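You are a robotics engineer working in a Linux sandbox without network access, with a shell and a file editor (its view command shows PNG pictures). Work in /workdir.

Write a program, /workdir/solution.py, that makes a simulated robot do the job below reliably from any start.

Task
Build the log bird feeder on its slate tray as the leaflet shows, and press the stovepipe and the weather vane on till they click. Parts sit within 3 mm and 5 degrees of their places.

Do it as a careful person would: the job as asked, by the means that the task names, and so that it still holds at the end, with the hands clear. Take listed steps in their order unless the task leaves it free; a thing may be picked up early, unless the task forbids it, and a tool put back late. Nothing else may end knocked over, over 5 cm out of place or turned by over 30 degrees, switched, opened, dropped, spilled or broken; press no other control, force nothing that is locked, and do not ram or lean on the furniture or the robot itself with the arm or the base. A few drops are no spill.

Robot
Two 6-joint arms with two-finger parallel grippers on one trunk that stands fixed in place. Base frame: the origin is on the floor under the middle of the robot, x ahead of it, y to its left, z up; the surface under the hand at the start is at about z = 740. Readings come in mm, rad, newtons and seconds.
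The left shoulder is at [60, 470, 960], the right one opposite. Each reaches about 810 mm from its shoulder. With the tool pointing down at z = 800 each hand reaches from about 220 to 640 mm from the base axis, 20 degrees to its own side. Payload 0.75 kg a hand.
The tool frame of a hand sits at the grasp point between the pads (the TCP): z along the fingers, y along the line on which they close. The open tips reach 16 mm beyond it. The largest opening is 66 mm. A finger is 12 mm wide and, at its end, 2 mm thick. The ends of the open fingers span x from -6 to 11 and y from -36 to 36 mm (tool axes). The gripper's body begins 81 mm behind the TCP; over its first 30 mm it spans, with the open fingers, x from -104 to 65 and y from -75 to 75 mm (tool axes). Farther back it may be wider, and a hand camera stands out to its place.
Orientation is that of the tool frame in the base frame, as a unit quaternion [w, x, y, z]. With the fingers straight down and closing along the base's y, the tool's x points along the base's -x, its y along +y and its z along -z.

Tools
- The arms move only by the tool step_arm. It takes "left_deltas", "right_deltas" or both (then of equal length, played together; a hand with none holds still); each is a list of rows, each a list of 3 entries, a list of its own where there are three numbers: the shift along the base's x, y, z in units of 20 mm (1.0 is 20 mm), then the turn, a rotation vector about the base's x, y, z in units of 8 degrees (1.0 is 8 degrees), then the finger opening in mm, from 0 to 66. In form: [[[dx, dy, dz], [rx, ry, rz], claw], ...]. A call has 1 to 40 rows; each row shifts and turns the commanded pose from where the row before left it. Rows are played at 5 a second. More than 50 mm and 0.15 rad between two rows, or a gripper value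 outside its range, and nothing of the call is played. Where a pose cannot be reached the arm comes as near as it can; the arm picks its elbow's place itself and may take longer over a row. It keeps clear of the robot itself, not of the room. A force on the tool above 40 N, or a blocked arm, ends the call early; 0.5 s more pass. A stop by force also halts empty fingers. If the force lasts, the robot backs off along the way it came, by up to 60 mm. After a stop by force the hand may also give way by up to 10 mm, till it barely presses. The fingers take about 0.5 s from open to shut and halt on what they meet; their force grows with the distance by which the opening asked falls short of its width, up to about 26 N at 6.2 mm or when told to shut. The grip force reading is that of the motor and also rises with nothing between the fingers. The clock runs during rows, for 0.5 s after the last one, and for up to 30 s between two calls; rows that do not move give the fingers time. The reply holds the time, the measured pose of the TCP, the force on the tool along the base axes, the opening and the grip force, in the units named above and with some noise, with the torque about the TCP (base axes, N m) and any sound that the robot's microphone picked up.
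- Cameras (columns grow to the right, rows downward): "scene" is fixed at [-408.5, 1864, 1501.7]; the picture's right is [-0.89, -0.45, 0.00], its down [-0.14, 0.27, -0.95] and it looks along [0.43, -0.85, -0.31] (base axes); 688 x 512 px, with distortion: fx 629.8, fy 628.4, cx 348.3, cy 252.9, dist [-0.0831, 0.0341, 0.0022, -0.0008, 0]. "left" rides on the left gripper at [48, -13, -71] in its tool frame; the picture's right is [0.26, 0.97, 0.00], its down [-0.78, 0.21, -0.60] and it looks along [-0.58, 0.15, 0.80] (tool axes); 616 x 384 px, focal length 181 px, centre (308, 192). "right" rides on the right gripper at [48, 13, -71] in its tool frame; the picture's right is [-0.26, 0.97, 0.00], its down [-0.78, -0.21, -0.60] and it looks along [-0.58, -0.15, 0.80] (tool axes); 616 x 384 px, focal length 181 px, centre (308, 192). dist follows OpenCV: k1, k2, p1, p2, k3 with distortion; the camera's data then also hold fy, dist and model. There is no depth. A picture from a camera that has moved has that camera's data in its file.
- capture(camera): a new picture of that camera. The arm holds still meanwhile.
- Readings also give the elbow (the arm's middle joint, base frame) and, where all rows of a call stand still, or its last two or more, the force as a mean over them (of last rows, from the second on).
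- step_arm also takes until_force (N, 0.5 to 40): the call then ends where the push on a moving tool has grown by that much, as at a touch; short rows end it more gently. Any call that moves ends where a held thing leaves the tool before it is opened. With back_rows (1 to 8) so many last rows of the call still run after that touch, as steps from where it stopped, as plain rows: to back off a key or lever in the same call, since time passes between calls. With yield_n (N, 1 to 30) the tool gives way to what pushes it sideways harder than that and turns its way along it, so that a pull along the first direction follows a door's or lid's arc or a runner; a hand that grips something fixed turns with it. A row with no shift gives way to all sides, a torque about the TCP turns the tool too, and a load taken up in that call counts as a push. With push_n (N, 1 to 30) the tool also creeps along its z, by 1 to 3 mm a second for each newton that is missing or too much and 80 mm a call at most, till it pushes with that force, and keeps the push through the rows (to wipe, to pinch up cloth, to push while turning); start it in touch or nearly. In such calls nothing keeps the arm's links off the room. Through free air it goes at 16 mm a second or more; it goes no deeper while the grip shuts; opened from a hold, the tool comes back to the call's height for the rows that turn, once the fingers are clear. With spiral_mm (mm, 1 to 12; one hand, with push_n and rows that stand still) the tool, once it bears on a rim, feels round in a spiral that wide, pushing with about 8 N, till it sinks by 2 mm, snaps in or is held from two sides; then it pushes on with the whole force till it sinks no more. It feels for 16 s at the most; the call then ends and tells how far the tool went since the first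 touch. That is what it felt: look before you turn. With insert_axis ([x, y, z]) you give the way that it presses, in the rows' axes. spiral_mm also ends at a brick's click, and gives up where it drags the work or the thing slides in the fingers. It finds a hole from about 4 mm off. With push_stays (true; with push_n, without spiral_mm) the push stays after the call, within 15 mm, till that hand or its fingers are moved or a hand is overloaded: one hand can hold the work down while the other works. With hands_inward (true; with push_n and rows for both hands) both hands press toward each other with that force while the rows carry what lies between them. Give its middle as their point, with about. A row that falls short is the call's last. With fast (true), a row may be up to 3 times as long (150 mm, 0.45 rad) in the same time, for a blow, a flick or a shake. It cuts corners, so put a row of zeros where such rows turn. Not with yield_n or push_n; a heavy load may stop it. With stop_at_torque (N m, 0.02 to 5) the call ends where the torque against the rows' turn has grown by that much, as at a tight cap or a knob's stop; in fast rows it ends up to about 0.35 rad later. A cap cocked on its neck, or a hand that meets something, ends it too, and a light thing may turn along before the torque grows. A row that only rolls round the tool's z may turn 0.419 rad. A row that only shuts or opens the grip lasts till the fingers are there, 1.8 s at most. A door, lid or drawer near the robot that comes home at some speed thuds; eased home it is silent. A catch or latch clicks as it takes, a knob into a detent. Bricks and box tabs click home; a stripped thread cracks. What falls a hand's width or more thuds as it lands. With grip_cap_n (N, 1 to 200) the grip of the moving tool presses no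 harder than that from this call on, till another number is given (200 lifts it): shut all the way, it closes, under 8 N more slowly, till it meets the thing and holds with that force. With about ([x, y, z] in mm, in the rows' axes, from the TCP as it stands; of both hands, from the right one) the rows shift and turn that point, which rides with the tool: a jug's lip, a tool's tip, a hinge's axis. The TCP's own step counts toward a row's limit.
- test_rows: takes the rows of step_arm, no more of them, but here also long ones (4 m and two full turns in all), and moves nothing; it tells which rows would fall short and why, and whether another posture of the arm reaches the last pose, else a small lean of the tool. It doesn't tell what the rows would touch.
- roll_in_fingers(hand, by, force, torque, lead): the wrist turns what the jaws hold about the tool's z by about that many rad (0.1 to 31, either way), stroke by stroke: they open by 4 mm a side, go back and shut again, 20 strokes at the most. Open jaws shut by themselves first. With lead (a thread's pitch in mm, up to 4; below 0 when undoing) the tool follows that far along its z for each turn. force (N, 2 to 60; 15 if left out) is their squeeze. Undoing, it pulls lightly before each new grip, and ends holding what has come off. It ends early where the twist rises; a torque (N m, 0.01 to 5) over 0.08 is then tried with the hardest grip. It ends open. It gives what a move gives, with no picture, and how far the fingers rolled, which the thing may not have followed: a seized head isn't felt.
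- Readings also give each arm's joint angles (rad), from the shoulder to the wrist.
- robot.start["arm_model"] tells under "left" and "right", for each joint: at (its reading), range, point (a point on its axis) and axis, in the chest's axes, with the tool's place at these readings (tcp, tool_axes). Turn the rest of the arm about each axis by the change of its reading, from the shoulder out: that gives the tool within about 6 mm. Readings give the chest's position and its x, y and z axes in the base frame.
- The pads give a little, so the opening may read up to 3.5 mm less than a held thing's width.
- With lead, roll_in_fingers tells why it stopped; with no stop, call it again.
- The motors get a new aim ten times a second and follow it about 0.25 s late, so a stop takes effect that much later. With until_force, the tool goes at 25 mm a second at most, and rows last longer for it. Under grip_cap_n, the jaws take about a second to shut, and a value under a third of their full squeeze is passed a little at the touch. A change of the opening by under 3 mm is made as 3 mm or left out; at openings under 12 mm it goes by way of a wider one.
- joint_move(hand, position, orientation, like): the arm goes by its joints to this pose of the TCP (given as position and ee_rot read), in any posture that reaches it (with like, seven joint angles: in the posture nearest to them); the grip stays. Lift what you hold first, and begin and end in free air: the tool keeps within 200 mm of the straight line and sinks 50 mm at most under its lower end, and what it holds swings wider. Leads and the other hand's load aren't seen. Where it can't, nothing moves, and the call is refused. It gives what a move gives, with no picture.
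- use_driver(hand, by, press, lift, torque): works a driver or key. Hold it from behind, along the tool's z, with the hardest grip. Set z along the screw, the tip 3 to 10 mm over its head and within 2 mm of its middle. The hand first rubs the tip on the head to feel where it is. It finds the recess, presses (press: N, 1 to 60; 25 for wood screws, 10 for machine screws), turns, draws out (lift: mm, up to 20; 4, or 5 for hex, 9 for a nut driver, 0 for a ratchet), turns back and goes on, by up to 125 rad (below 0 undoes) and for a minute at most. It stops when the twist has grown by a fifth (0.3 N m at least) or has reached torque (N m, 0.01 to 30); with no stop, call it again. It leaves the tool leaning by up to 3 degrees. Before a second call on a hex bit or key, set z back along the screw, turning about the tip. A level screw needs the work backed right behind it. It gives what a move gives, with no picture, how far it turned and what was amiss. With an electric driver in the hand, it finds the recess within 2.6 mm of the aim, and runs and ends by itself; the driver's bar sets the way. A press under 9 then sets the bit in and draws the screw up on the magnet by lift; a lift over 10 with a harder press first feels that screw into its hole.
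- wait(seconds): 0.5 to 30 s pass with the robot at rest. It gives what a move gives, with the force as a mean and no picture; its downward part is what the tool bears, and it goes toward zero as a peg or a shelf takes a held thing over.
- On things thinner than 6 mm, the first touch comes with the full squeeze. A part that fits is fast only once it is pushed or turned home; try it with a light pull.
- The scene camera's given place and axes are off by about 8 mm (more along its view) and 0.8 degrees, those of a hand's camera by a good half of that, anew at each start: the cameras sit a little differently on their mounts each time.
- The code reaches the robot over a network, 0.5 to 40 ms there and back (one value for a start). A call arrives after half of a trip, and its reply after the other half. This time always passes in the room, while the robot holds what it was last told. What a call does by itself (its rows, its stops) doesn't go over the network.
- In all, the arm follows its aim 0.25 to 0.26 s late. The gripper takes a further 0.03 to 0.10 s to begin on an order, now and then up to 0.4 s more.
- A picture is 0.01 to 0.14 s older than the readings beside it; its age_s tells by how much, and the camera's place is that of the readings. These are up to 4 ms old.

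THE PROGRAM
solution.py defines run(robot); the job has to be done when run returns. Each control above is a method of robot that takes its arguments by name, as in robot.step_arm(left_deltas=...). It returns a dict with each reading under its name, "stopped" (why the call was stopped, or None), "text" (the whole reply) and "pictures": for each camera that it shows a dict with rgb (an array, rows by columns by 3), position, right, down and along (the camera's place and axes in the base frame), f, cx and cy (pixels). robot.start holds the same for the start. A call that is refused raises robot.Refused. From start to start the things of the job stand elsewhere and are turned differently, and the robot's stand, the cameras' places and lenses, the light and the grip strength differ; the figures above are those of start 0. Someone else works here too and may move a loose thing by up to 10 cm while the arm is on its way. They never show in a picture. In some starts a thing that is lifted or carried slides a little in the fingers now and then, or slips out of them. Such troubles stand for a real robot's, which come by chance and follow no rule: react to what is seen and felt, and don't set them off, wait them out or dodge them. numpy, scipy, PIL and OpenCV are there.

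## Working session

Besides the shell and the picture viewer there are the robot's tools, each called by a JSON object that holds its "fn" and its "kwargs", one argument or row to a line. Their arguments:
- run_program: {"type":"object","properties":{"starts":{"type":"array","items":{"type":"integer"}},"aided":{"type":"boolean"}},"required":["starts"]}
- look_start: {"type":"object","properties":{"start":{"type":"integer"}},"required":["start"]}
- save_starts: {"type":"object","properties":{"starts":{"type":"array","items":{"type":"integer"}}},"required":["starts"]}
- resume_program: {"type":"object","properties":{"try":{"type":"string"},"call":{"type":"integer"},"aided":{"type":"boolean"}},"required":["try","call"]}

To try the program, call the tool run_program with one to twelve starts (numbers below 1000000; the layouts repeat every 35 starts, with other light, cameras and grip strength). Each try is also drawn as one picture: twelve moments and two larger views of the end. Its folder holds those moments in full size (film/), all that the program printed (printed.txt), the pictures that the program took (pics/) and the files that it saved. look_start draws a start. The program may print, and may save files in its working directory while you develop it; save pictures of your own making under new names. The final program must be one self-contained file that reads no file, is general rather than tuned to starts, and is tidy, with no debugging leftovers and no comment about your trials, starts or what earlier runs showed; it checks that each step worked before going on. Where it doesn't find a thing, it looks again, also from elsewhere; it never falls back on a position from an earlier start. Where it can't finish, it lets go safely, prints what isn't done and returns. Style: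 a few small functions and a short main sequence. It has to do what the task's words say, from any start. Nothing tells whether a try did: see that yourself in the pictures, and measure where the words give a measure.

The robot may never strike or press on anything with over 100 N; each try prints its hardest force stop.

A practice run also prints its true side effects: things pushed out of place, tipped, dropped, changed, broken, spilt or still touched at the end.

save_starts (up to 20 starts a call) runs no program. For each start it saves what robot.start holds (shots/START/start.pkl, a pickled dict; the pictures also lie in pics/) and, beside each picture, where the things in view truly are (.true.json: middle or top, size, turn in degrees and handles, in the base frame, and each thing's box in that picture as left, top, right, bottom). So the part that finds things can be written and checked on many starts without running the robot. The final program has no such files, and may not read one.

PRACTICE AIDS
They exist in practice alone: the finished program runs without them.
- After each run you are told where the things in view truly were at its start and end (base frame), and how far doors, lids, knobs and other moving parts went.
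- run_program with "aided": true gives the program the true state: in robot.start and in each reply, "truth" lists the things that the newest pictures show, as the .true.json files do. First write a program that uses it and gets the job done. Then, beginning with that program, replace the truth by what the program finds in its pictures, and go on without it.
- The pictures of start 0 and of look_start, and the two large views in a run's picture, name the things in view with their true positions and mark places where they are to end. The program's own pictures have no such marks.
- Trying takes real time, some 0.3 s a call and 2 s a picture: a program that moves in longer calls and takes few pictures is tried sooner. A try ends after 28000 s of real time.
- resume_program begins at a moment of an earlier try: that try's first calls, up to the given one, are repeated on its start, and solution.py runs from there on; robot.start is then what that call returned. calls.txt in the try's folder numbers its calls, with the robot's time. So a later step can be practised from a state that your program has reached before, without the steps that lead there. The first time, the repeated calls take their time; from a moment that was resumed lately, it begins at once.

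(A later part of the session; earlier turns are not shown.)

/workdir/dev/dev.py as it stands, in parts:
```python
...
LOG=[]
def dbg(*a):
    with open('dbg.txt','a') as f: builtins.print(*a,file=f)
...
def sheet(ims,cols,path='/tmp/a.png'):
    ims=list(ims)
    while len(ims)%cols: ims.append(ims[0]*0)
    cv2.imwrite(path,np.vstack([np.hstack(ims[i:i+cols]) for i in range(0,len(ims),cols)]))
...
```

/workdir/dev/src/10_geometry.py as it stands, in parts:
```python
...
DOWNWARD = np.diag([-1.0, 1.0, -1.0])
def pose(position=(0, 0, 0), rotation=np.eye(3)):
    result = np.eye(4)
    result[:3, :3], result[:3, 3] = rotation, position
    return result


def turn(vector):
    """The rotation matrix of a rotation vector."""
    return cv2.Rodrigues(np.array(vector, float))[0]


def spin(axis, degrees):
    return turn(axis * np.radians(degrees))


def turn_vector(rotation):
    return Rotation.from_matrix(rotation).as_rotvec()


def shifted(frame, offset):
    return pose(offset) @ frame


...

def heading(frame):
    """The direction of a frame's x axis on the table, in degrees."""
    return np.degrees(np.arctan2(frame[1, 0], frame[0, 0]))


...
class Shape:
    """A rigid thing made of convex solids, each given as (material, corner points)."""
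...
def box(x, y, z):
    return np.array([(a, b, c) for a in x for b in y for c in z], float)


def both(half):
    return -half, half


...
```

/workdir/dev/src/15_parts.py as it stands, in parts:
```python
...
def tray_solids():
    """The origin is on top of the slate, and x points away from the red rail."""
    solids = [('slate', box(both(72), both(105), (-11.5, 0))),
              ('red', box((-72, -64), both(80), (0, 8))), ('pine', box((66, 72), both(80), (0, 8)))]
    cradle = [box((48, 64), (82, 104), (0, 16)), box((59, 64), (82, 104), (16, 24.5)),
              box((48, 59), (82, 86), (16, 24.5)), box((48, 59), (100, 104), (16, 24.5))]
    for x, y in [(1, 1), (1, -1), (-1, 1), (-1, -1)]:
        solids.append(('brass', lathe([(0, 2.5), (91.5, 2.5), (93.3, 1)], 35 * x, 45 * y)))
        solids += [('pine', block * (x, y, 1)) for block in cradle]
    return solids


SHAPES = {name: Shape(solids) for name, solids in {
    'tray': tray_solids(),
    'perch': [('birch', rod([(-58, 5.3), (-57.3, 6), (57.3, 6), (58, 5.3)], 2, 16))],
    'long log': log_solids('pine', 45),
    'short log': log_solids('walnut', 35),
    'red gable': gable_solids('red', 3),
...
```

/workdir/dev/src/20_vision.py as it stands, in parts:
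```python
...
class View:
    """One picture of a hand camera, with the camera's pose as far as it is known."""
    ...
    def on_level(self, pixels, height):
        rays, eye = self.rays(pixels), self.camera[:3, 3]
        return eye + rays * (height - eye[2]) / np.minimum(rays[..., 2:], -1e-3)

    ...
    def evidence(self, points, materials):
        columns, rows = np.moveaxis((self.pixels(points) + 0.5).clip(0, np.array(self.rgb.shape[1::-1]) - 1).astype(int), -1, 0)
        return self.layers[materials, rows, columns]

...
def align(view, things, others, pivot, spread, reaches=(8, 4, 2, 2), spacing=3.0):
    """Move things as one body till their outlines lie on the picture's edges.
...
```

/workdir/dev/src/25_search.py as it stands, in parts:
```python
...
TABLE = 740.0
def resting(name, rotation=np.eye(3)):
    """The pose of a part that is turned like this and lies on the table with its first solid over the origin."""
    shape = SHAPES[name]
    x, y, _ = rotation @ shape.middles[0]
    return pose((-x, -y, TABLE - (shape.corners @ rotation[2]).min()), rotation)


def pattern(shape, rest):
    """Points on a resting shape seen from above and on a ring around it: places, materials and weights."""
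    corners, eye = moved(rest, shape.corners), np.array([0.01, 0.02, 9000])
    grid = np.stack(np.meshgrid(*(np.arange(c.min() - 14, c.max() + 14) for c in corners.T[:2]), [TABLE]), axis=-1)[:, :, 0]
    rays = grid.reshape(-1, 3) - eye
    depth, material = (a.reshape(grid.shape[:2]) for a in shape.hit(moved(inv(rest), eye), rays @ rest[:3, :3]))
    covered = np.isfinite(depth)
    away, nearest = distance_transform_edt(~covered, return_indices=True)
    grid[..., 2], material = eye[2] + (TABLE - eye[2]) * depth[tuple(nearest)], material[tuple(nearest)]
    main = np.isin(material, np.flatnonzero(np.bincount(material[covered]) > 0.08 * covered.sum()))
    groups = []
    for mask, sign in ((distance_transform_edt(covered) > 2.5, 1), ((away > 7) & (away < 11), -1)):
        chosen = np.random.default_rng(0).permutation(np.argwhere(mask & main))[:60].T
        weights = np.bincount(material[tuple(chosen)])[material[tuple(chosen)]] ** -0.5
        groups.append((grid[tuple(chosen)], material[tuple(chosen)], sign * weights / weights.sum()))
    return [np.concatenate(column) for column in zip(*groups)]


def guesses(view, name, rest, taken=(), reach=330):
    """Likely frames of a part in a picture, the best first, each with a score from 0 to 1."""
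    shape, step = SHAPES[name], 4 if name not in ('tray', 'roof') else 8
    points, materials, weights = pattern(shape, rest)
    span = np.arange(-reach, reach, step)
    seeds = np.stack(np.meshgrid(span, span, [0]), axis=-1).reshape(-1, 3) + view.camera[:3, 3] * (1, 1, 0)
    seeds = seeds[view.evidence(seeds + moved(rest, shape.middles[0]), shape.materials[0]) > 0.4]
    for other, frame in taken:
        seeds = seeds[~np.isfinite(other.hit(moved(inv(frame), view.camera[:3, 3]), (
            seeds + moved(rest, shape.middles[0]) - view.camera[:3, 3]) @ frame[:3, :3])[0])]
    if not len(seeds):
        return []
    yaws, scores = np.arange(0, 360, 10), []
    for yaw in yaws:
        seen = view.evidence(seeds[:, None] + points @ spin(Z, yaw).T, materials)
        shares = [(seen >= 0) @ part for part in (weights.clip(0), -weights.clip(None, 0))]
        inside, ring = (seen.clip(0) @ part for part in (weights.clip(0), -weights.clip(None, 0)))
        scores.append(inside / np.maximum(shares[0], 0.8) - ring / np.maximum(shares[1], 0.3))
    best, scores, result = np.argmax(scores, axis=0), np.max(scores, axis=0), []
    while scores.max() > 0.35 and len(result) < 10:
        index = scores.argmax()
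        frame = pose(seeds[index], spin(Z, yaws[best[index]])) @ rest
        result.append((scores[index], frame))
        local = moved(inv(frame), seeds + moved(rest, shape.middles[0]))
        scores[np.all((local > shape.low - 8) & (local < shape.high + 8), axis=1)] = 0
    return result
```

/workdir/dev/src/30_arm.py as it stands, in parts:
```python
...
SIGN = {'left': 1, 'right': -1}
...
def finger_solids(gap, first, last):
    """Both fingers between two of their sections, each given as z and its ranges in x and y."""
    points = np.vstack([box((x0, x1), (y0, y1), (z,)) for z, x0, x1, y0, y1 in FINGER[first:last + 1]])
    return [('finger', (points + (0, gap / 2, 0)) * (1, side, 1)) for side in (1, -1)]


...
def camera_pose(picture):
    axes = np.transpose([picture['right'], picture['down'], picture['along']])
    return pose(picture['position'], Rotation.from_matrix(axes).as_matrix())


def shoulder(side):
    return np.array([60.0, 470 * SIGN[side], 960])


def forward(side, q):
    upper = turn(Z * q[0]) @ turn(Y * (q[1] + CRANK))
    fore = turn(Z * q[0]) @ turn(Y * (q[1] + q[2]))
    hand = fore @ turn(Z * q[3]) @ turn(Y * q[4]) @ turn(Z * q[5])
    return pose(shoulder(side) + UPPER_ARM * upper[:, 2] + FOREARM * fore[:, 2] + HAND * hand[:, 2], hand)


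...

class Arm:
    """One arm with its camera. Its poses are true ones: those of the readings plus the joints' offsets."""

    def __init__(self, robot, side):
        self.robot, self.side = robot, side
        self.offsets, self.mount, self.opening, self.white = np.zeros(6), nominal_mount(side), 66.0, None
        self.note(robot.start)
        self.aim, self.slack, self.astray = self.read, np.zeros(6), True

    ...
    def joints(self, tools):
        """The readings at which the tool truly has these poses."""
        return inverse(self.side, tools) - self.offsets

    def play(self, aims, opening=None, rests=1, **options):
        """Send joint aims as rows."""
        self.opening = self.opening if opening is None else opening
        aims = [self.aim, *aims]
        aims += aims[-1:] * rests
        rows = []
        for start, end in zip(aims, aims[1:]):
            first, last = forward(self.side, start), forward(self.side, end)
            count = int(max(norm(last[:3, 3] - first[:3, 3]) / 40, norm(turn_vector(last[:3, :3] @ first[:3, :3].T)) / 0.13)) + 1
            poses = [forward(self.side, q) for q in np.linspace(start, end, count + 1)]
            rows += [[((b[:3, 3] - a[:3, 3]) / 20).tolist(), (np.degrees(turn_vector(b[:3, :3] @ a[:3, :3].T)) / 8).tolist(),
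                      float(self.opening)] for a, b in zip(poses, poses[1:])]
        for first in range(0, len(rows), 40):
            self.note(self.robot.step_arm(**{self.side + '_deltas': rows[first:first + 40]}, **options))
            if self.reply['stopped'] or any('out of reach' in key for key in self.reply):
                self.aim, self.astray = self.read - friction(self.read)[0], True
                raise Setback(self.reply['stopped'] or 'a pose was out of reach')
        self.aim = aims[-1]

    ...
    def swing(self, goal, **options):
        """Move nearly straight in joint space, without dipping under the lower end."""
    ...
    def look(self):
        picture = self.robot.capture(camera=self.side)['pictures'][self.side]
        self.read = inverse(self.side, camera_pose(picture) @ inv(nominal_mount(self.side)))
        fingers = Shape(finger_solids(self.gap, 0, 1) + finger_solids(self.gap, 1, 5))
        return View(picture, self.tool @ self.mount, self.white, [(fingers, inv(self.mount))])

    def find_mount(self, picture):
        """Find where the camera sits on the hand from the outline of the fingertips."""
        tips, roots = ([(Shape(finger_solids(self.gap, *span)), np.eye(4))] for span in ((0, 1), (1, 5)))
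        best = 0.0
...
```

```bash
cd /workdir; python - <<'EOF'
p='/workdir/dev/src/15_parts.py';s=open(p).read()
s=s.replace("""    solids = [('slate', box(both(72), both(105), (-11.5, 0))),
""","""    solids = [('slate', box(both(72), both(105), (-11.5, 0))), ('black', box(both(30), both(60), (-14, -11.5))),
""")
open(p,'w').write(s)
p='/workdir/dev/src/25_search.py';s=open(p).read()
s=s.replace("> 0.08 * covered.sum()","> 0.035 * covered.sum()")
s=s.replace("""    seeds = seeds[view.evidence(seeds + moved""","""    seeds = seeds[seeds[:, 0] > 180]
    seeds = seeds[view.evidence(seeds + moved""")
open(p,'w').write(s)
p='/workdir/dev/src/30_arm.py';s=open(p).read()
s=s.replace('''    def play(self, aims''','''    def reaches(self, tools):
        q = self.joints(tools)
        return np.all((q > (-1.7, -0.9, 0.55, -2.9, 0.3, -2.9)) & (q < (1.7, 1.2, 2.6, 2.9, 2.1, 2.9)), axis=-1)

    def viewpoint(self, target, distance, roll=0, lean=0, swerve=0):
        """A tool pose from which the camera sees a point, leaning outward no more than the reach needs."""
        bearing = np.degrees(np.arctan2(*(target - shoulder(self.side))[1::-1])) + swerve
        for lean in range(lean, 65, 4):
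            rotation = spin(Z, bearing) @ spin(Y, -lean) @ DOWNWARD @ spin(Z, roll)
            tool = pose(target - rotation @ (self.mount[:3, 3] + distance * np.array([-0.2, 0, 0.98])), rotation)
            if self.reaches(tool):
                return tool
        return None

    def play(self, aims''')
s=s.replace('''        return View(picture, self.tool @ self.mount, self.white, [(fingers, inv(self.mount))])
''','''        return View(picture, self.tool @ self.mount, self.white, [(fingers, inv(self.mount))])

    def park(self):
        self.swing(pose((300, 440 * SIGN[self.side], 1020), DOWNWARD), opening=66)
''')
open(p,'w').write(s)
p='/workdir/dev/src/10_geometry.py';s=open(p).read()
s=s.replace('''def heading(frame):''','''def misfit(frame, place):
    """How a frame lies off its place, along and about the place's axes, in millimetres and degrees."""
    relative = inv(place) @ frame
    return np.concatenate([relative[:3, 3], np.degrees(turn_vector(relative[:3, :3]))])


def heading(frame):''')
open(p,'w').write(s)
EOF
cat > dev/src/40_setup.py <<'EOF'
# ---------------------------------------------------------------- getting to know the arms

def table_colour(picture):
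    """The colour that the table has in this camera's pictures."""
    view = View(picture, camera_pose(picture), None)
    pixels = np.stack(np.meshgrid(np.arange(0, 616, 3), np.arange(0, 135, 3)), axis=-1)
    x, y, _ = np.moveaxis(view.on_level(pixels, TABLE), -1, 0)
    colours = view.colours(pixels)[(x > 290) & (x < 600) & (abs(y) < 450)]
    warmth = np.log(colours[:, 0] + 4) - np.log(colours[:, 2] + 4)
    return np.median(colours[(abs(warmth - 0.28) < 0.2) & (colours[:, 1] > np.percentile(colours[:, 1], 40))], axis=0)


def spot_tray(view, expected):
    """The tray's frame in the picture of a camera whose pose is only roughly known, or None."""
    def starts():
        yield from expected
        for _, frame in guesses(view, 'tray', resting('tray'), reach=450)[:2]:
            for share in (0, 0.1, -0.1):
                yield from (shifted(frame, share * (view.camera - frame)[:3, 3]) @ pose(rotation=spin(Z, a)) for a in (0, 180))
    best, result = 0.6, None
    for frame in starts():
        for reaches in ((20, 12, 8), (8, 4, 2, 2)):
            motion, found = align(view, [(SHAPES['tray'], frame)], [], frame, (10, 10, 25, 3, 3, 5), reaches)
            frame = motion @ frame
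        if found > best:
            best, result = found, frame
        if best > 0.72:
            break
    dbg('tray', round(best, 2))
    return result


def fit_arms(sightings, mounts, tray):
    """Set the joints' offsets and the cameras' turn so that all sightings of the tray agree; gives its frame."""
    tips = pose((4, 0, 16))

    def apply(x):
        for (arm, mount), angles in zip(mounts.items(), np.radians(x[3:]).reshape(-1, 9)):
            arm.offsets, arm.mount = angles[:6], tips @ pose(rotation=turn(angles[6:])) @ inv(tips) @ mount
        return pose((x[0], x[1], resting('tray')[2, 3]), spin(Z, x[2]))

    def errors(x):
        frame = apply(x)
        return np.concatenate([x[3:] / np.tile([2] * 6 + [0.45] * 3, len(mounts))] + [
            misfit(forward(arm.side, read + arm.offsets) @ arm.mount @ seen, frame) / (1, 1, 1.5, 0.4, 0.4, 0.3)
            for arm, read, seen in sightings])
    start = np.concatenate([tray[:2, 3], [heading(tray)], np.zeros(9 * len(mounts))])
    x = least_squares(errors, least_squares(errors, start).x, loss='soft_l1', f_scale=2).x
    dbg(x, errors(x)[9 * len(mounts):].reshape(-1, 6)[-1], errors(x)[9 * len(mounts):].reshape(-1, 6).std(0))
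    return apply(x)


def calibrate(arms):
    """Show the tray to both hands from several sides; gives its frame."""
    sightings, mounts, tray = [], {arm: arm.mount for arm in arms}, None
    for arm in arms:
        rough = [(np.array([460, y * SIGN[arm.side], TABLE]), 360, roll) for roll in (0, 70) for y in (30, 200, -140)]
        close = [(270, 0, 0, 0), (250, 100, 25, -25), (290, -100, 0, 0), (250, -50, 35, 25), (300, 150, 10, 0), (240, 45, 0, 20)]
        while close:
            known = any(other is arm for other, _, _ in sightings)
            if not known and not rough:
                raise Failure('the tray was not found')
            goal = arm.viewpoint(tray[:3, 3], *close.pop(0)) if known else arm.viewpoint(*rough.pop(0))
            if goal is not None:
                arm.swing(goal, rests=2)
                view = arm.look()
                seen = spot_tray(view, [] if tray is None else [tray])
                LOG.append(dict(side=arm.side, read=arm.read, gap=arm.gap, pic=arm.picture))
                if seen is not None:
                    sightings.append((arm, arm.read, inv(view.camera) @ seen))
                    tray = fit_arms(sightings, mounts, seen if tray is None else tray)
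        arm.park()
    return tray
EOF
sed -i "s/        picture = self.robot.capture(camera=self.side)\['pictures'\]\[self.side\]/        self.picture = picture = self.robot.capture(camera=self.side)['pictures'][self.side]/" dev/src/30_arm.py
python - <<'EOF'
p='/workdir/dev/src/30_arm.py';s=open(p).read()
s=s.replace('''class Arm:''','''class Failure(Exception):
    """The job cannot go on."""


class Arm:''')
open(p,'w').write(s)
EOF
cat > solution.py <<'EOF'
import sys; sys.path.insert(0,'/workdir/dev')
from dev import *
def run(robot):
    arms=[Arm(robot,s) for s in SIGN]
    for A in arms:
        p=robot.start['pictures'][A.side];A.white=table_colour(p);dbg(A.find_mount(p))
    arms[1].park();t=time.process_time()
    try:
        tray=calibrate(arms);dbg(tray[:3,3],heading(tray),time.process_time()-t)
        for A in arms:
            k=SIGN[A.side]
            for x,y,roll in [(330,400,0),(330,120,0),(520,300,-40),(680,420,0),(660,120,0),(520,230,60)]:
                g=A.viewpoint(np.array([x,k*y,740.]),270,roll*k)
                if g is None: dbg('no view',x,y);continue
                A.swing(g,rests=2);A.look();LOG.append(dict(side=A.side,read=A.read,gap=A.gap,pic=A.picture,survey=1));dbg(x,y,g[:3,3],np.degrees(A.read))
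            A.park()
    finally:
        pickle.dump(dict(log=LOG,arms={A.side:(A.offsets,A.mount,A.white) for A in arms},tray=locals().get('tray')),open('log.pkl','wb'))
EOF
```

```text
(no output)
```

{"fn": "run_program", "kwargs": {
  "starts": [0,15]
}}

```text
start 0: the program ran to its end; ended at 126 s after 59 calls; force stops 0; side effects: none; picture: runs/016_start0/film.png
truly, at the start (base frame, mm): birch perch middle [348.0, -11.0, 746.0], turned -175.0 degrees; birch perch middle [645.0, -123.0, 746.0], turned -91.0 degrees; long log middle [316.0, 353.0, 752.0], turned -72.0 degrees; long log middle [388.0, 350.0, 752.0], turned -94.0 degrees; short log middle [340.0, 234.0, 752.0], turned 178.0 degrees; short log middle [319.0, 80.0, 752.0], turned 108.0 degrees; long log middle [437.0, 363.0, 752.0], turned -95.0 degrees; long log middle [491.0, 365.0, 752.0], turned -92.0 degrees; short log middle [436.0, 204.0, 752.0], turned -90.0 degrees; short log middle [518.0, 217.0, 752.0], turned -47.0 degrees; long log middle [562.0, 489.0, 752.0], turned -159.0 degrees; long log middle [657.0, 404.0, 752.0], turned -3.0 degrees; short log middle [647.0, 322.0, 752.0], turned -179.0 degrees; short log middle [634.0, 120.0, 752.0], turned 101.0 degrees; red gable middle [504.0, -202.0, 789.0], turned -83.0 degrees; green gable middle [593.0, -194.0, 789.0], turned -91.0 degrees
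truly, at the end (base frame, mm): birch perch middle [348.0, -11.0, 746.0], turned -175.0 degrees; birch perch middle [645.0, -123.0, 746.0], turned -91.0 degrees; long log middle [316.0, 353.0, 752.0], turned -72.0 degrees; long log middle [388.0, 350.0, 752.0], turned -94.0 degrees; short log middle [340.0, 234.0, 752.0], turned 178.0 degrees; short log middle [319.0, 80.0, 752.0], turned 108.0 degrees; long log middle [437.0, 363.0, 752.0], turned -95.0 degrees; long log middle [491.0, 365.0, 752.0], turned -92.0 degrees; short log middle [436.0, 204.0, 752.0], turned -90.0 degrees; short log middle [518.0, 217.0, 752.0], turned -47.0 degrees; long log middle [562.0, 489.0, 752.0], turned -159.0 degrees; long log middle [657.0, 404.0, 752.0], turned -3.0 degrees; short log middle [647.0, 322.0, 752.0], turned -179.0 degrees; short log middle [634.0, 120.0, 752.0], turned 101.0 degrees; red gable middle [504.0, -202.0, 789.0], turned -83.0 degrees; green gable middle [593.0, -194.0, 789.0], turned -91.0 degrees

start 15: the program ran to its end; ended at 133 s after 63 calls; force stops 0; side effects: none; picture: runs/016_start15/film.png
truly, at the start (base frame, mm): birch perch middle [249.0, -38.0, 746.0], turned -85.0 degrees; birch perch middle [282.0, -255.0, 746.0], turned 29.0 degrees; long log middle [252.0, 207.0, 752.0], turned -100.0 degrees; long log middle [314.0, 261.0, 752.0], turned -89.0 degrees; short log middle [327.0, 69.0, 752.0], turned -94.0 degrees; short log middle [316.0, -80.0, 752.0], turned 108.0 degrees; long log middle [381.0, 254.0, 752.0], turned -74.0 degrees; long log middle [441.0, 215.0, 752.0], turned -92.0 degrees; short log middle [393.0, 107.0, 752.0], turned -90.0 degrees; short log middle [442.0, 31.0, 752.0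], turned -97.0 degrees; long log middle [517.0, 191.0, 752.0], turned -124.0 degrees; long log middle [633.0, 238.0, 752.0], turned -68.0 degrees; short log middle [616.0, 69.0, 752.0], turned 77.0 degrees; short log middle [535.0, 33.0, 752.0], turned -90.0 degrees; red gable middle [448.0, -403.0, 789.0], turned -69.0 degrees; green gable middle [616.0, -270.0, 789.0], turned -90.0 degrees
truly, at the end (base frame, mm): birch perch middle [249.0, -38.0, 746.0], turned -85.0 degrees; birch perch middle [282.0, -255.0, 746.0], turned 29.0 degrees; long log middle [252.0, 207.0, 752.0], turned -100.0 degrees; long log middle [314.0, 261.0, 752.0], turned -89.0 degrees; short log middle [327.0, 69.0, 752.0], turned -94.0 degrees; short log middle [316.0, -80.0, 752.0], turned 108.0 degrees; long log middle [381.0, 254.0, 752.0], turned -74.0 degrees; long log middle [441.0, 215.0, 752.0], turned -92.0 degrees; short log middle [393.0, 107.0, 752.0], turned -90.0 degrees; short log middle [442.0, 31.0, 752.0], turned -97.0 degrees; long log middle [517.0, 191.0, 752.0], turned -124.0 degrees; long log middle [633.0, 238.0, 752.0], turned -68.0 degrees; short log middle [616.0, 69.0, 752.0], turned 77.0 degrees; short log middle [535.0, 33.0, 752.0], turned -90.0 degrees; red gable middle [448.0, -403.0, 789.0], turned -69.0 degrees; green gable middle [616.0, -270.0, 789.0], turned -90.0 degrees
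```

```bash
cd /workdir; cat runs/016_start0/dbg.txt | cut -c1-260; grep -v '^\[' runs/016_start15/dbg.txt | cut -c1-200 | tr '\n' ' '; grep '^\[' runs/016_start15/dbg.txt | tail -2
```

```text
True
True
tray 0.64
[500.2    0.32  -1.57  -0.     0.08   0.23   1.03   0.43   0.13  -0.05   0.02   0.01   0.     0.     0.    -0.    -0.    -0.     0.    -0.     0.  ] [-0.    0.   -0.01 -0.11  0.03  0.  ] [0. 0. 0. 0. 0. 0.]
tray 0.88
[504.62   3.77   0.     0.    -0.11   0.55   1.42   0.19  -1.33  -0.06   0.01  -0.06   0.     0.    -0.    -0.    -0.     0.     0.    -0.     0.  ] [ 0.15  0.29 -0.2   0.11  0.68  0.07] [0.15 0.29 0.22 0.06 0.65 0.07]
tray 0.87
[505.29   2.34   0.1    0.     0.03   0.25   1.06   0.1   -1.36  -0.56   0.23  -0.08   0.     0.     0.    -0.     0.    -0.     0.    -0.    -0.  ] [ 0.37  0.36 -0.36  0.16  0.61 -0.  ] [0.26 0.35 0.36 0.05 0.67 0.13]
tray 0.84
[506.26   2.17   0.17  -0.     0.18  -0.     1.19   0.15  -1.44  -0.44   0.22  -0.08   0.    -0.     0.     0.    -0.    -0.    -0.    -0.     0.  ] [-0.25 -0.17  0.09  0.19  0.68  0.15] [0.28 0.46 0.39 0.2  0.67 0.14]
tray 0.96
[506.75   2.38   0.5    0.     0.21  -0.06   1.25   0.14  -1.75  -0.42   0.28  -0.09   0.    -0.    -0.    -0.     0.     0.    -0.     0.    -0.  ] [-0.15  0.17 -0.26  0.02 -0.69  0.3 ] [0.31 0.38 0.38 0.22 0.68 0.19]
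tray 0.79
[506.99   2.1    0.42  -0.     0.23  -0.12   1.26   0.12  -1.69  -0.42   0.33  -0.09  -0.     0.    -0.     0.    -0.     0.     0.     0.    -0.  ] [-0.19  0.05 -0.16  0.48  1.27 -0.28] [0.41 0.38 0.34 0.26 0.78 0.17]
tray 0.95
[506.82   2.44   0.42   0.     0.17  -0.03   1.28   0.11  -1.68  -0.43   0.33  -0.09  -0.    -0.     0.     0.    -0.     0.    -0.    -0.     0.  ] [-0.05  0.08 -0.49 -0.26  0.12  0.04] [0.36 0.34 0.39 0.29 0.72 0.16]
tray 0.84
[502.98  -1.11  -0.1   -0.46   0.15  -0.01   1.28   0.11  -1.63  -0.43   0.33  -0.09   0.27  -0.04   0.32  -0.95   0.5   -1.34   0.04   0.01  -0.06] [-0.    0.03 -0.01  0.02  0.05 -0.1 ] [0.34 0.33 0.36 0.28 0.67 0.16]
tray 0.94
[502.91  -1.16  -0.11  -0.47   0.15  -0.01   1.28   0.11  -1.62  -0.43   0.33  -0.09   0.26   0.06   0.07  -1.02   0.65  -1.47  -0.06   0.02  -0.07] [-0.16 -0.08 -0.2  -0.19 -0.02 -0.44] [0.33 0.32 0.36 0.28 0.63 0.23]
tray 0.85
[502.82  -1.17  -0.15  -0.47   0.14   0.01   1.28   0.1   -1.59  -0.43   0.33  -0.09   0.22  -0.04   0.2   -0.96   0.54  -1.49  -0.07   0.13  -0.08] [-0.18  0.18 -0.35 -0.26 -0.32 -0.23] [0.31 0.31 0.37 0.29 0.61 0.24]
tray 0.82
[502.37  -1.66  -0.18  -0.53   0.15  -0.     1.28   0.11  -1.62  -0.43   0.33  -0.09   0.29  -0.16   0.35  -1.07   0.57  -1.42  -0.12   0.12  -0.07] [ 0.23 -0.04 -0.73  0.92  0.39 -0.3 ] [0.31 0.29 0.43 0.4  0.61 0.22]
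tray 0.83
[502.39  -1.62  -0.19  -0.53   0.15   0.     1.28   0.1   -1.61  -0.43   0.33  -0.09   0.31  -0.07   0.14  -1.09   0.72  -1.42  -0.1    0.1   -0.07] [ 0.07 -0.22 -0.35  0.23  0.04 -0.02] [0.29 0.3  0.42 0.42 0.58 0.21]
tray 0.88
[502.73  -1.25  -0.17  -0.48   0.14   0.01   1.28   0.1   -1.59  -0.43   0.33  -0.09   0.31   0.     0.03  -1.1    0.73  -1.44  -0.1    0.09  -0.06] [ 0.18  0.3   0.11 -0.19  0.38 -0.18] [0.28 0.3  0.41 0.41 0.57 0.21]
tray 0.94
[502.46  -1.5   -0.2   -0.52   0.14   0.01   1.28   0.1   -1.58  -0.43   0.33  -0.09   0.3   -0.04   0.09  -1.08   0.74  -1.42  -0.11   0.1   -0.06] [-0.18 -0.    0.03  0.03 -0.67  0.05] [0.28 0.3  0.39 0.39 0.59 0.2 ]
[502.46  -1.5  754.  ] -0.20369080448165394 2.81761339
330 400 [333.24 417.94 931.66] [-10.44  -9.49 125.79  -1.37  63.41   5.02]
330 120 [343.56 132.19 931.66] [-49.94  19.5   88.49  -1.    72.19   3.08]
520 300 [512.58 316.65 931.66] [-18.27  26.03  77.9   -1.23  76.01 -37.12]
680 420 [653.52 440.37 929.6 ] [-2.48 49.91 36.16 -1.42 85.77  3.08]
660 120 [611.43 169.38 919.63] [-28.1   46.66  45.4   -1.86  67.25   3.67]
520 230 [538.11 232.14 931.66] [-26.1   38.4   55.85  -1.    84.86  62.34]
330 400 [ 322.93 -411.83  940.28] [ 12.05 -11.77 126.8    0.92  64.29  -0.96]
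330 120 [ 331.67 -133.68  940.28] [50.83 17.02 90.35  1.02 71.82  0.34]
520 300 [ 507.49 -305.8   940.28] [19.83 25.54 77.25  1.12 76.49 40.88]
680 420 [ 643.31 -432.67  936.96] [ 3.27 45.43 43.8   1.32 82.03  0.37]
660 120 [ 597.74 -167.52  924.84] [29.02 42.52 52.42  1.59 64.21  0.02]
520 230 [ 529.25 -240.22  940.28] [ 25.77  35.37  59.94   1.05  83.27 -60.13]
True True tray 0.6 tray 0.6 tray 0.75 tray 0.83 tray 0.83 tray 0.76 tray 0.94 tray 0.82 tray 0.81 tray 0.87 tray 0.9 tray 0.82 tray 0.78 tray 0.87 tray 0.82 tray 0.83 330 400 [327.28 416.36 941.48] [-10.68 -11.29 126.    -3.92  64.12   3.79] 330 120 [337.88 134.59 941.48] [-49.56  17.37  89.32  -3.71  71.94   2.36] 520 300 [508.55 311.99 941.48] [-19.07  25.27  76.87  -3.49  76.59 -39.11] 680 420 [646.62 437.89 938.58] [-2.67 46.73 39.97 -3.95 83.86  1.55] 660 120 [602.65 171.   927.03] [-28.09  43.31  50.19  -4.54  64.88   2.19] 520 230 [534.85 237.37 941.48] [-25.35  36.73  56.81  -3.75  84.58  61.89] 330 400 [ 331.82 -412.44  933.26] [ 11.08  -9.42 125.64  -0.17  66.15  -0.67] 330 120 [ 339.07 -128.71  933.26] [49.83 19.05 89.16 -0.03 74.13  0.46] 520 300 [ 514.51 -311.31  933.26] [18.3  27.24 76.12 -0.06 79.36 40.59] 680 420 [ 652.86 -434.73  931.19] [ 2.49 49.72 36.53 -0.06 88.18  0.57] 660 120 [ 608.1  -164.74  921.14] [28.07 46.98 44.49  0.4  70.92  0.68] 520 230 [ 532.43 -231.89  933.26] [ 25.97  37.3   58.03  -0.32  86.37 -58.84] [ 459.36 -146.13    0.14   -0.54    0.59   -0.37    3.68    1.19   -0.23   -0.12    0.13   -0.03    0.69   -0.07   -0.03    0.09   -2.2    -2.07   -0.21   -0.07   -0.09] [ 0.09 -0.1   0.16  0.01 -0.48  0.19] [0.33 0.4  0.38 0.38 0.53 0.23]
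[ 459.36 -146.13  754.  ] 0.13639889035171723 3.574010059
```

```bash
cd /workdir; cat >> dev/dev.py <<'EOF'
def load_views(run,survey=True):
    D=pickle.load(open(f'/workdir/runs/{run}/log.pkl','rb'));V=[]
    for l in D['log']:
        if survey is not None and bool(l.get('survey'))!=survey: continue
        off,mount,white=D['arms'][l['side']]
        fingers=Shape(finger_solids(l['gap'],0,1)+finger_solids(l['gap'],1,5))
        V.append(View(l['pic'],forward(l['side'],l['read']+off)@mount,white,[(fingers,inv(mount))]))
    return V,D['tray']
EOF
cat > /tmp/t.py <<'EOF'
import sys; sys.path.insert(0,'/workdir/dev')
from dev import *
V,tray=load_views('016_start15')
sheet([np.clip(v.rgb[:300,30:586,::-1],0,255).astype(np.uint8)[::-1,::-1] for v in V],3)
EOF
python /tmp/t.py
```

```text
(no output)
```

View /tmp/a.png

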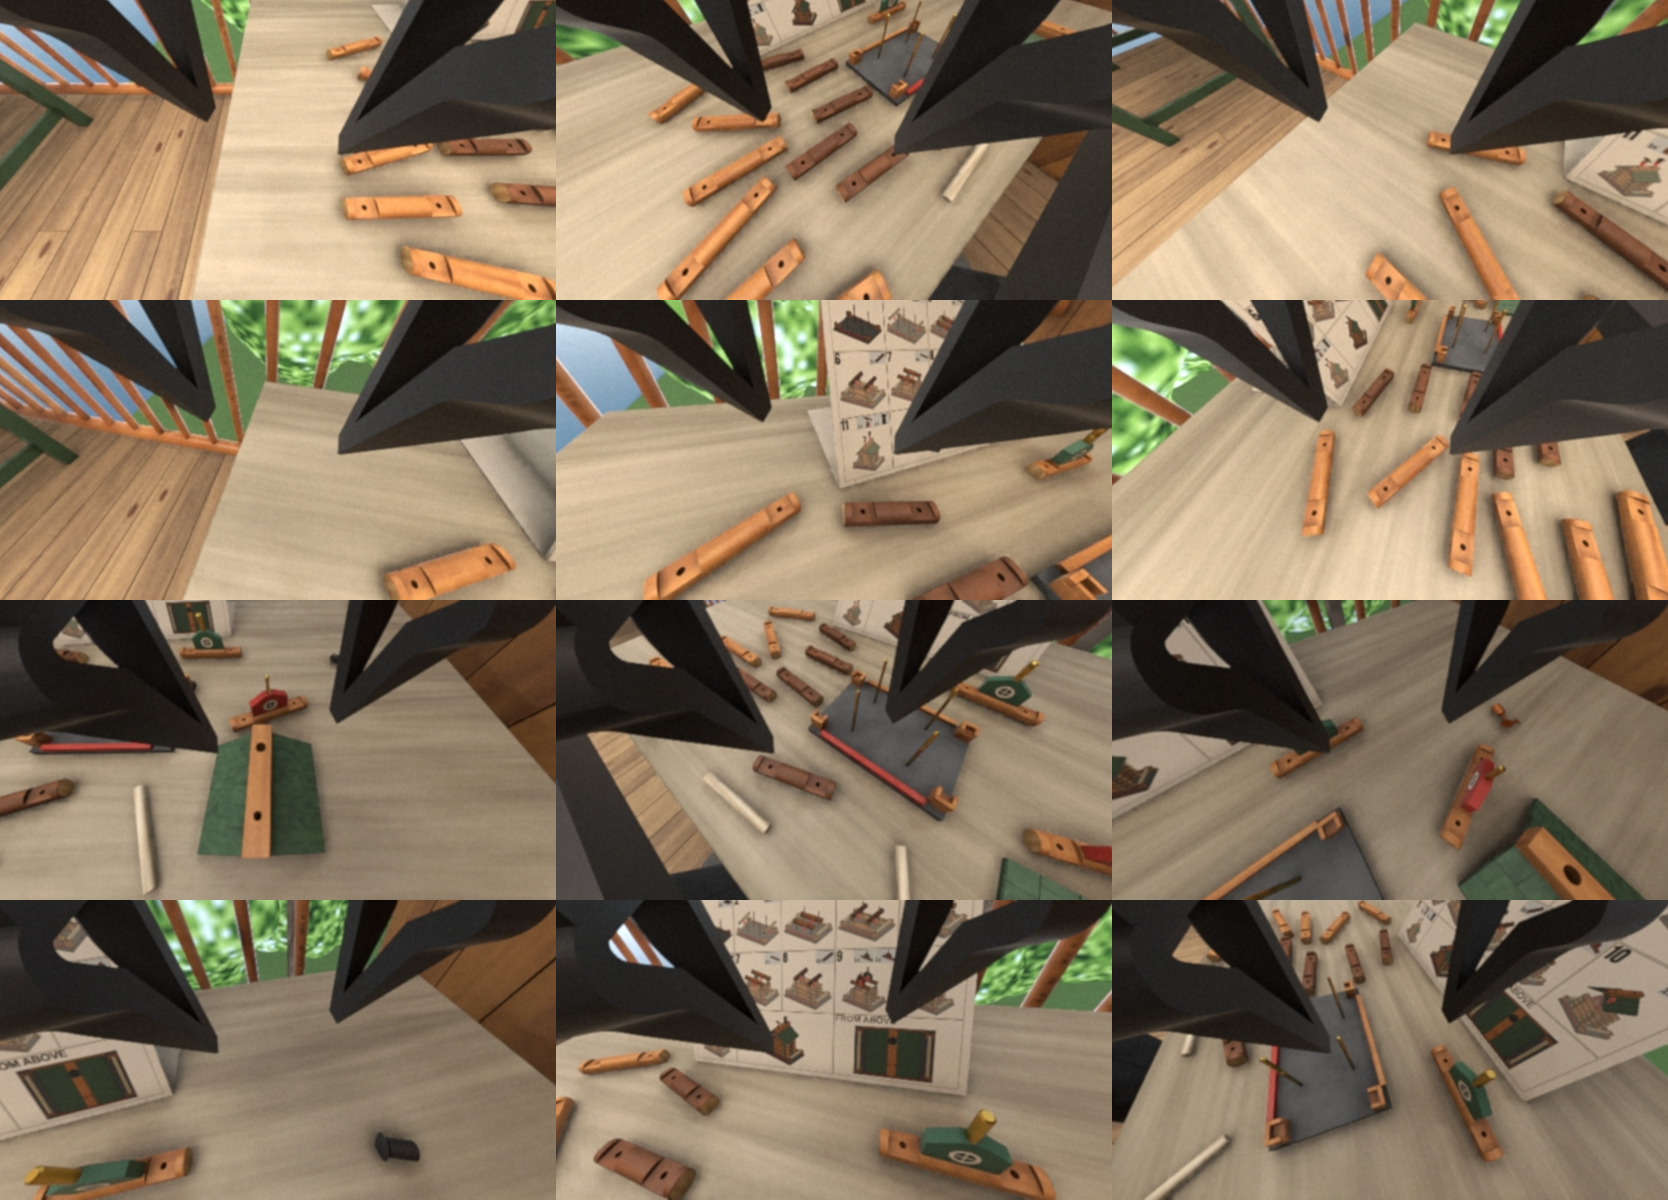

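```bash
cd /workdir; python - <<'EOF'
s=open('solution.py').read()
s=s.replace("[(330,400,0),(330,120,0),(520,300,-40),(680,420,0),(660,120,0),(520,230,60)]","[(-150,350,0),(-170,90,0),(30,380,-40),(170,380,0),(130,140,0),(40,240,60)]").replace("np.array([x,k*y,740.])","tray[:3,3]+[x,k*y,-14]")
open('solution.py','w').write(s)
EOF
```

```text
(no output)
```

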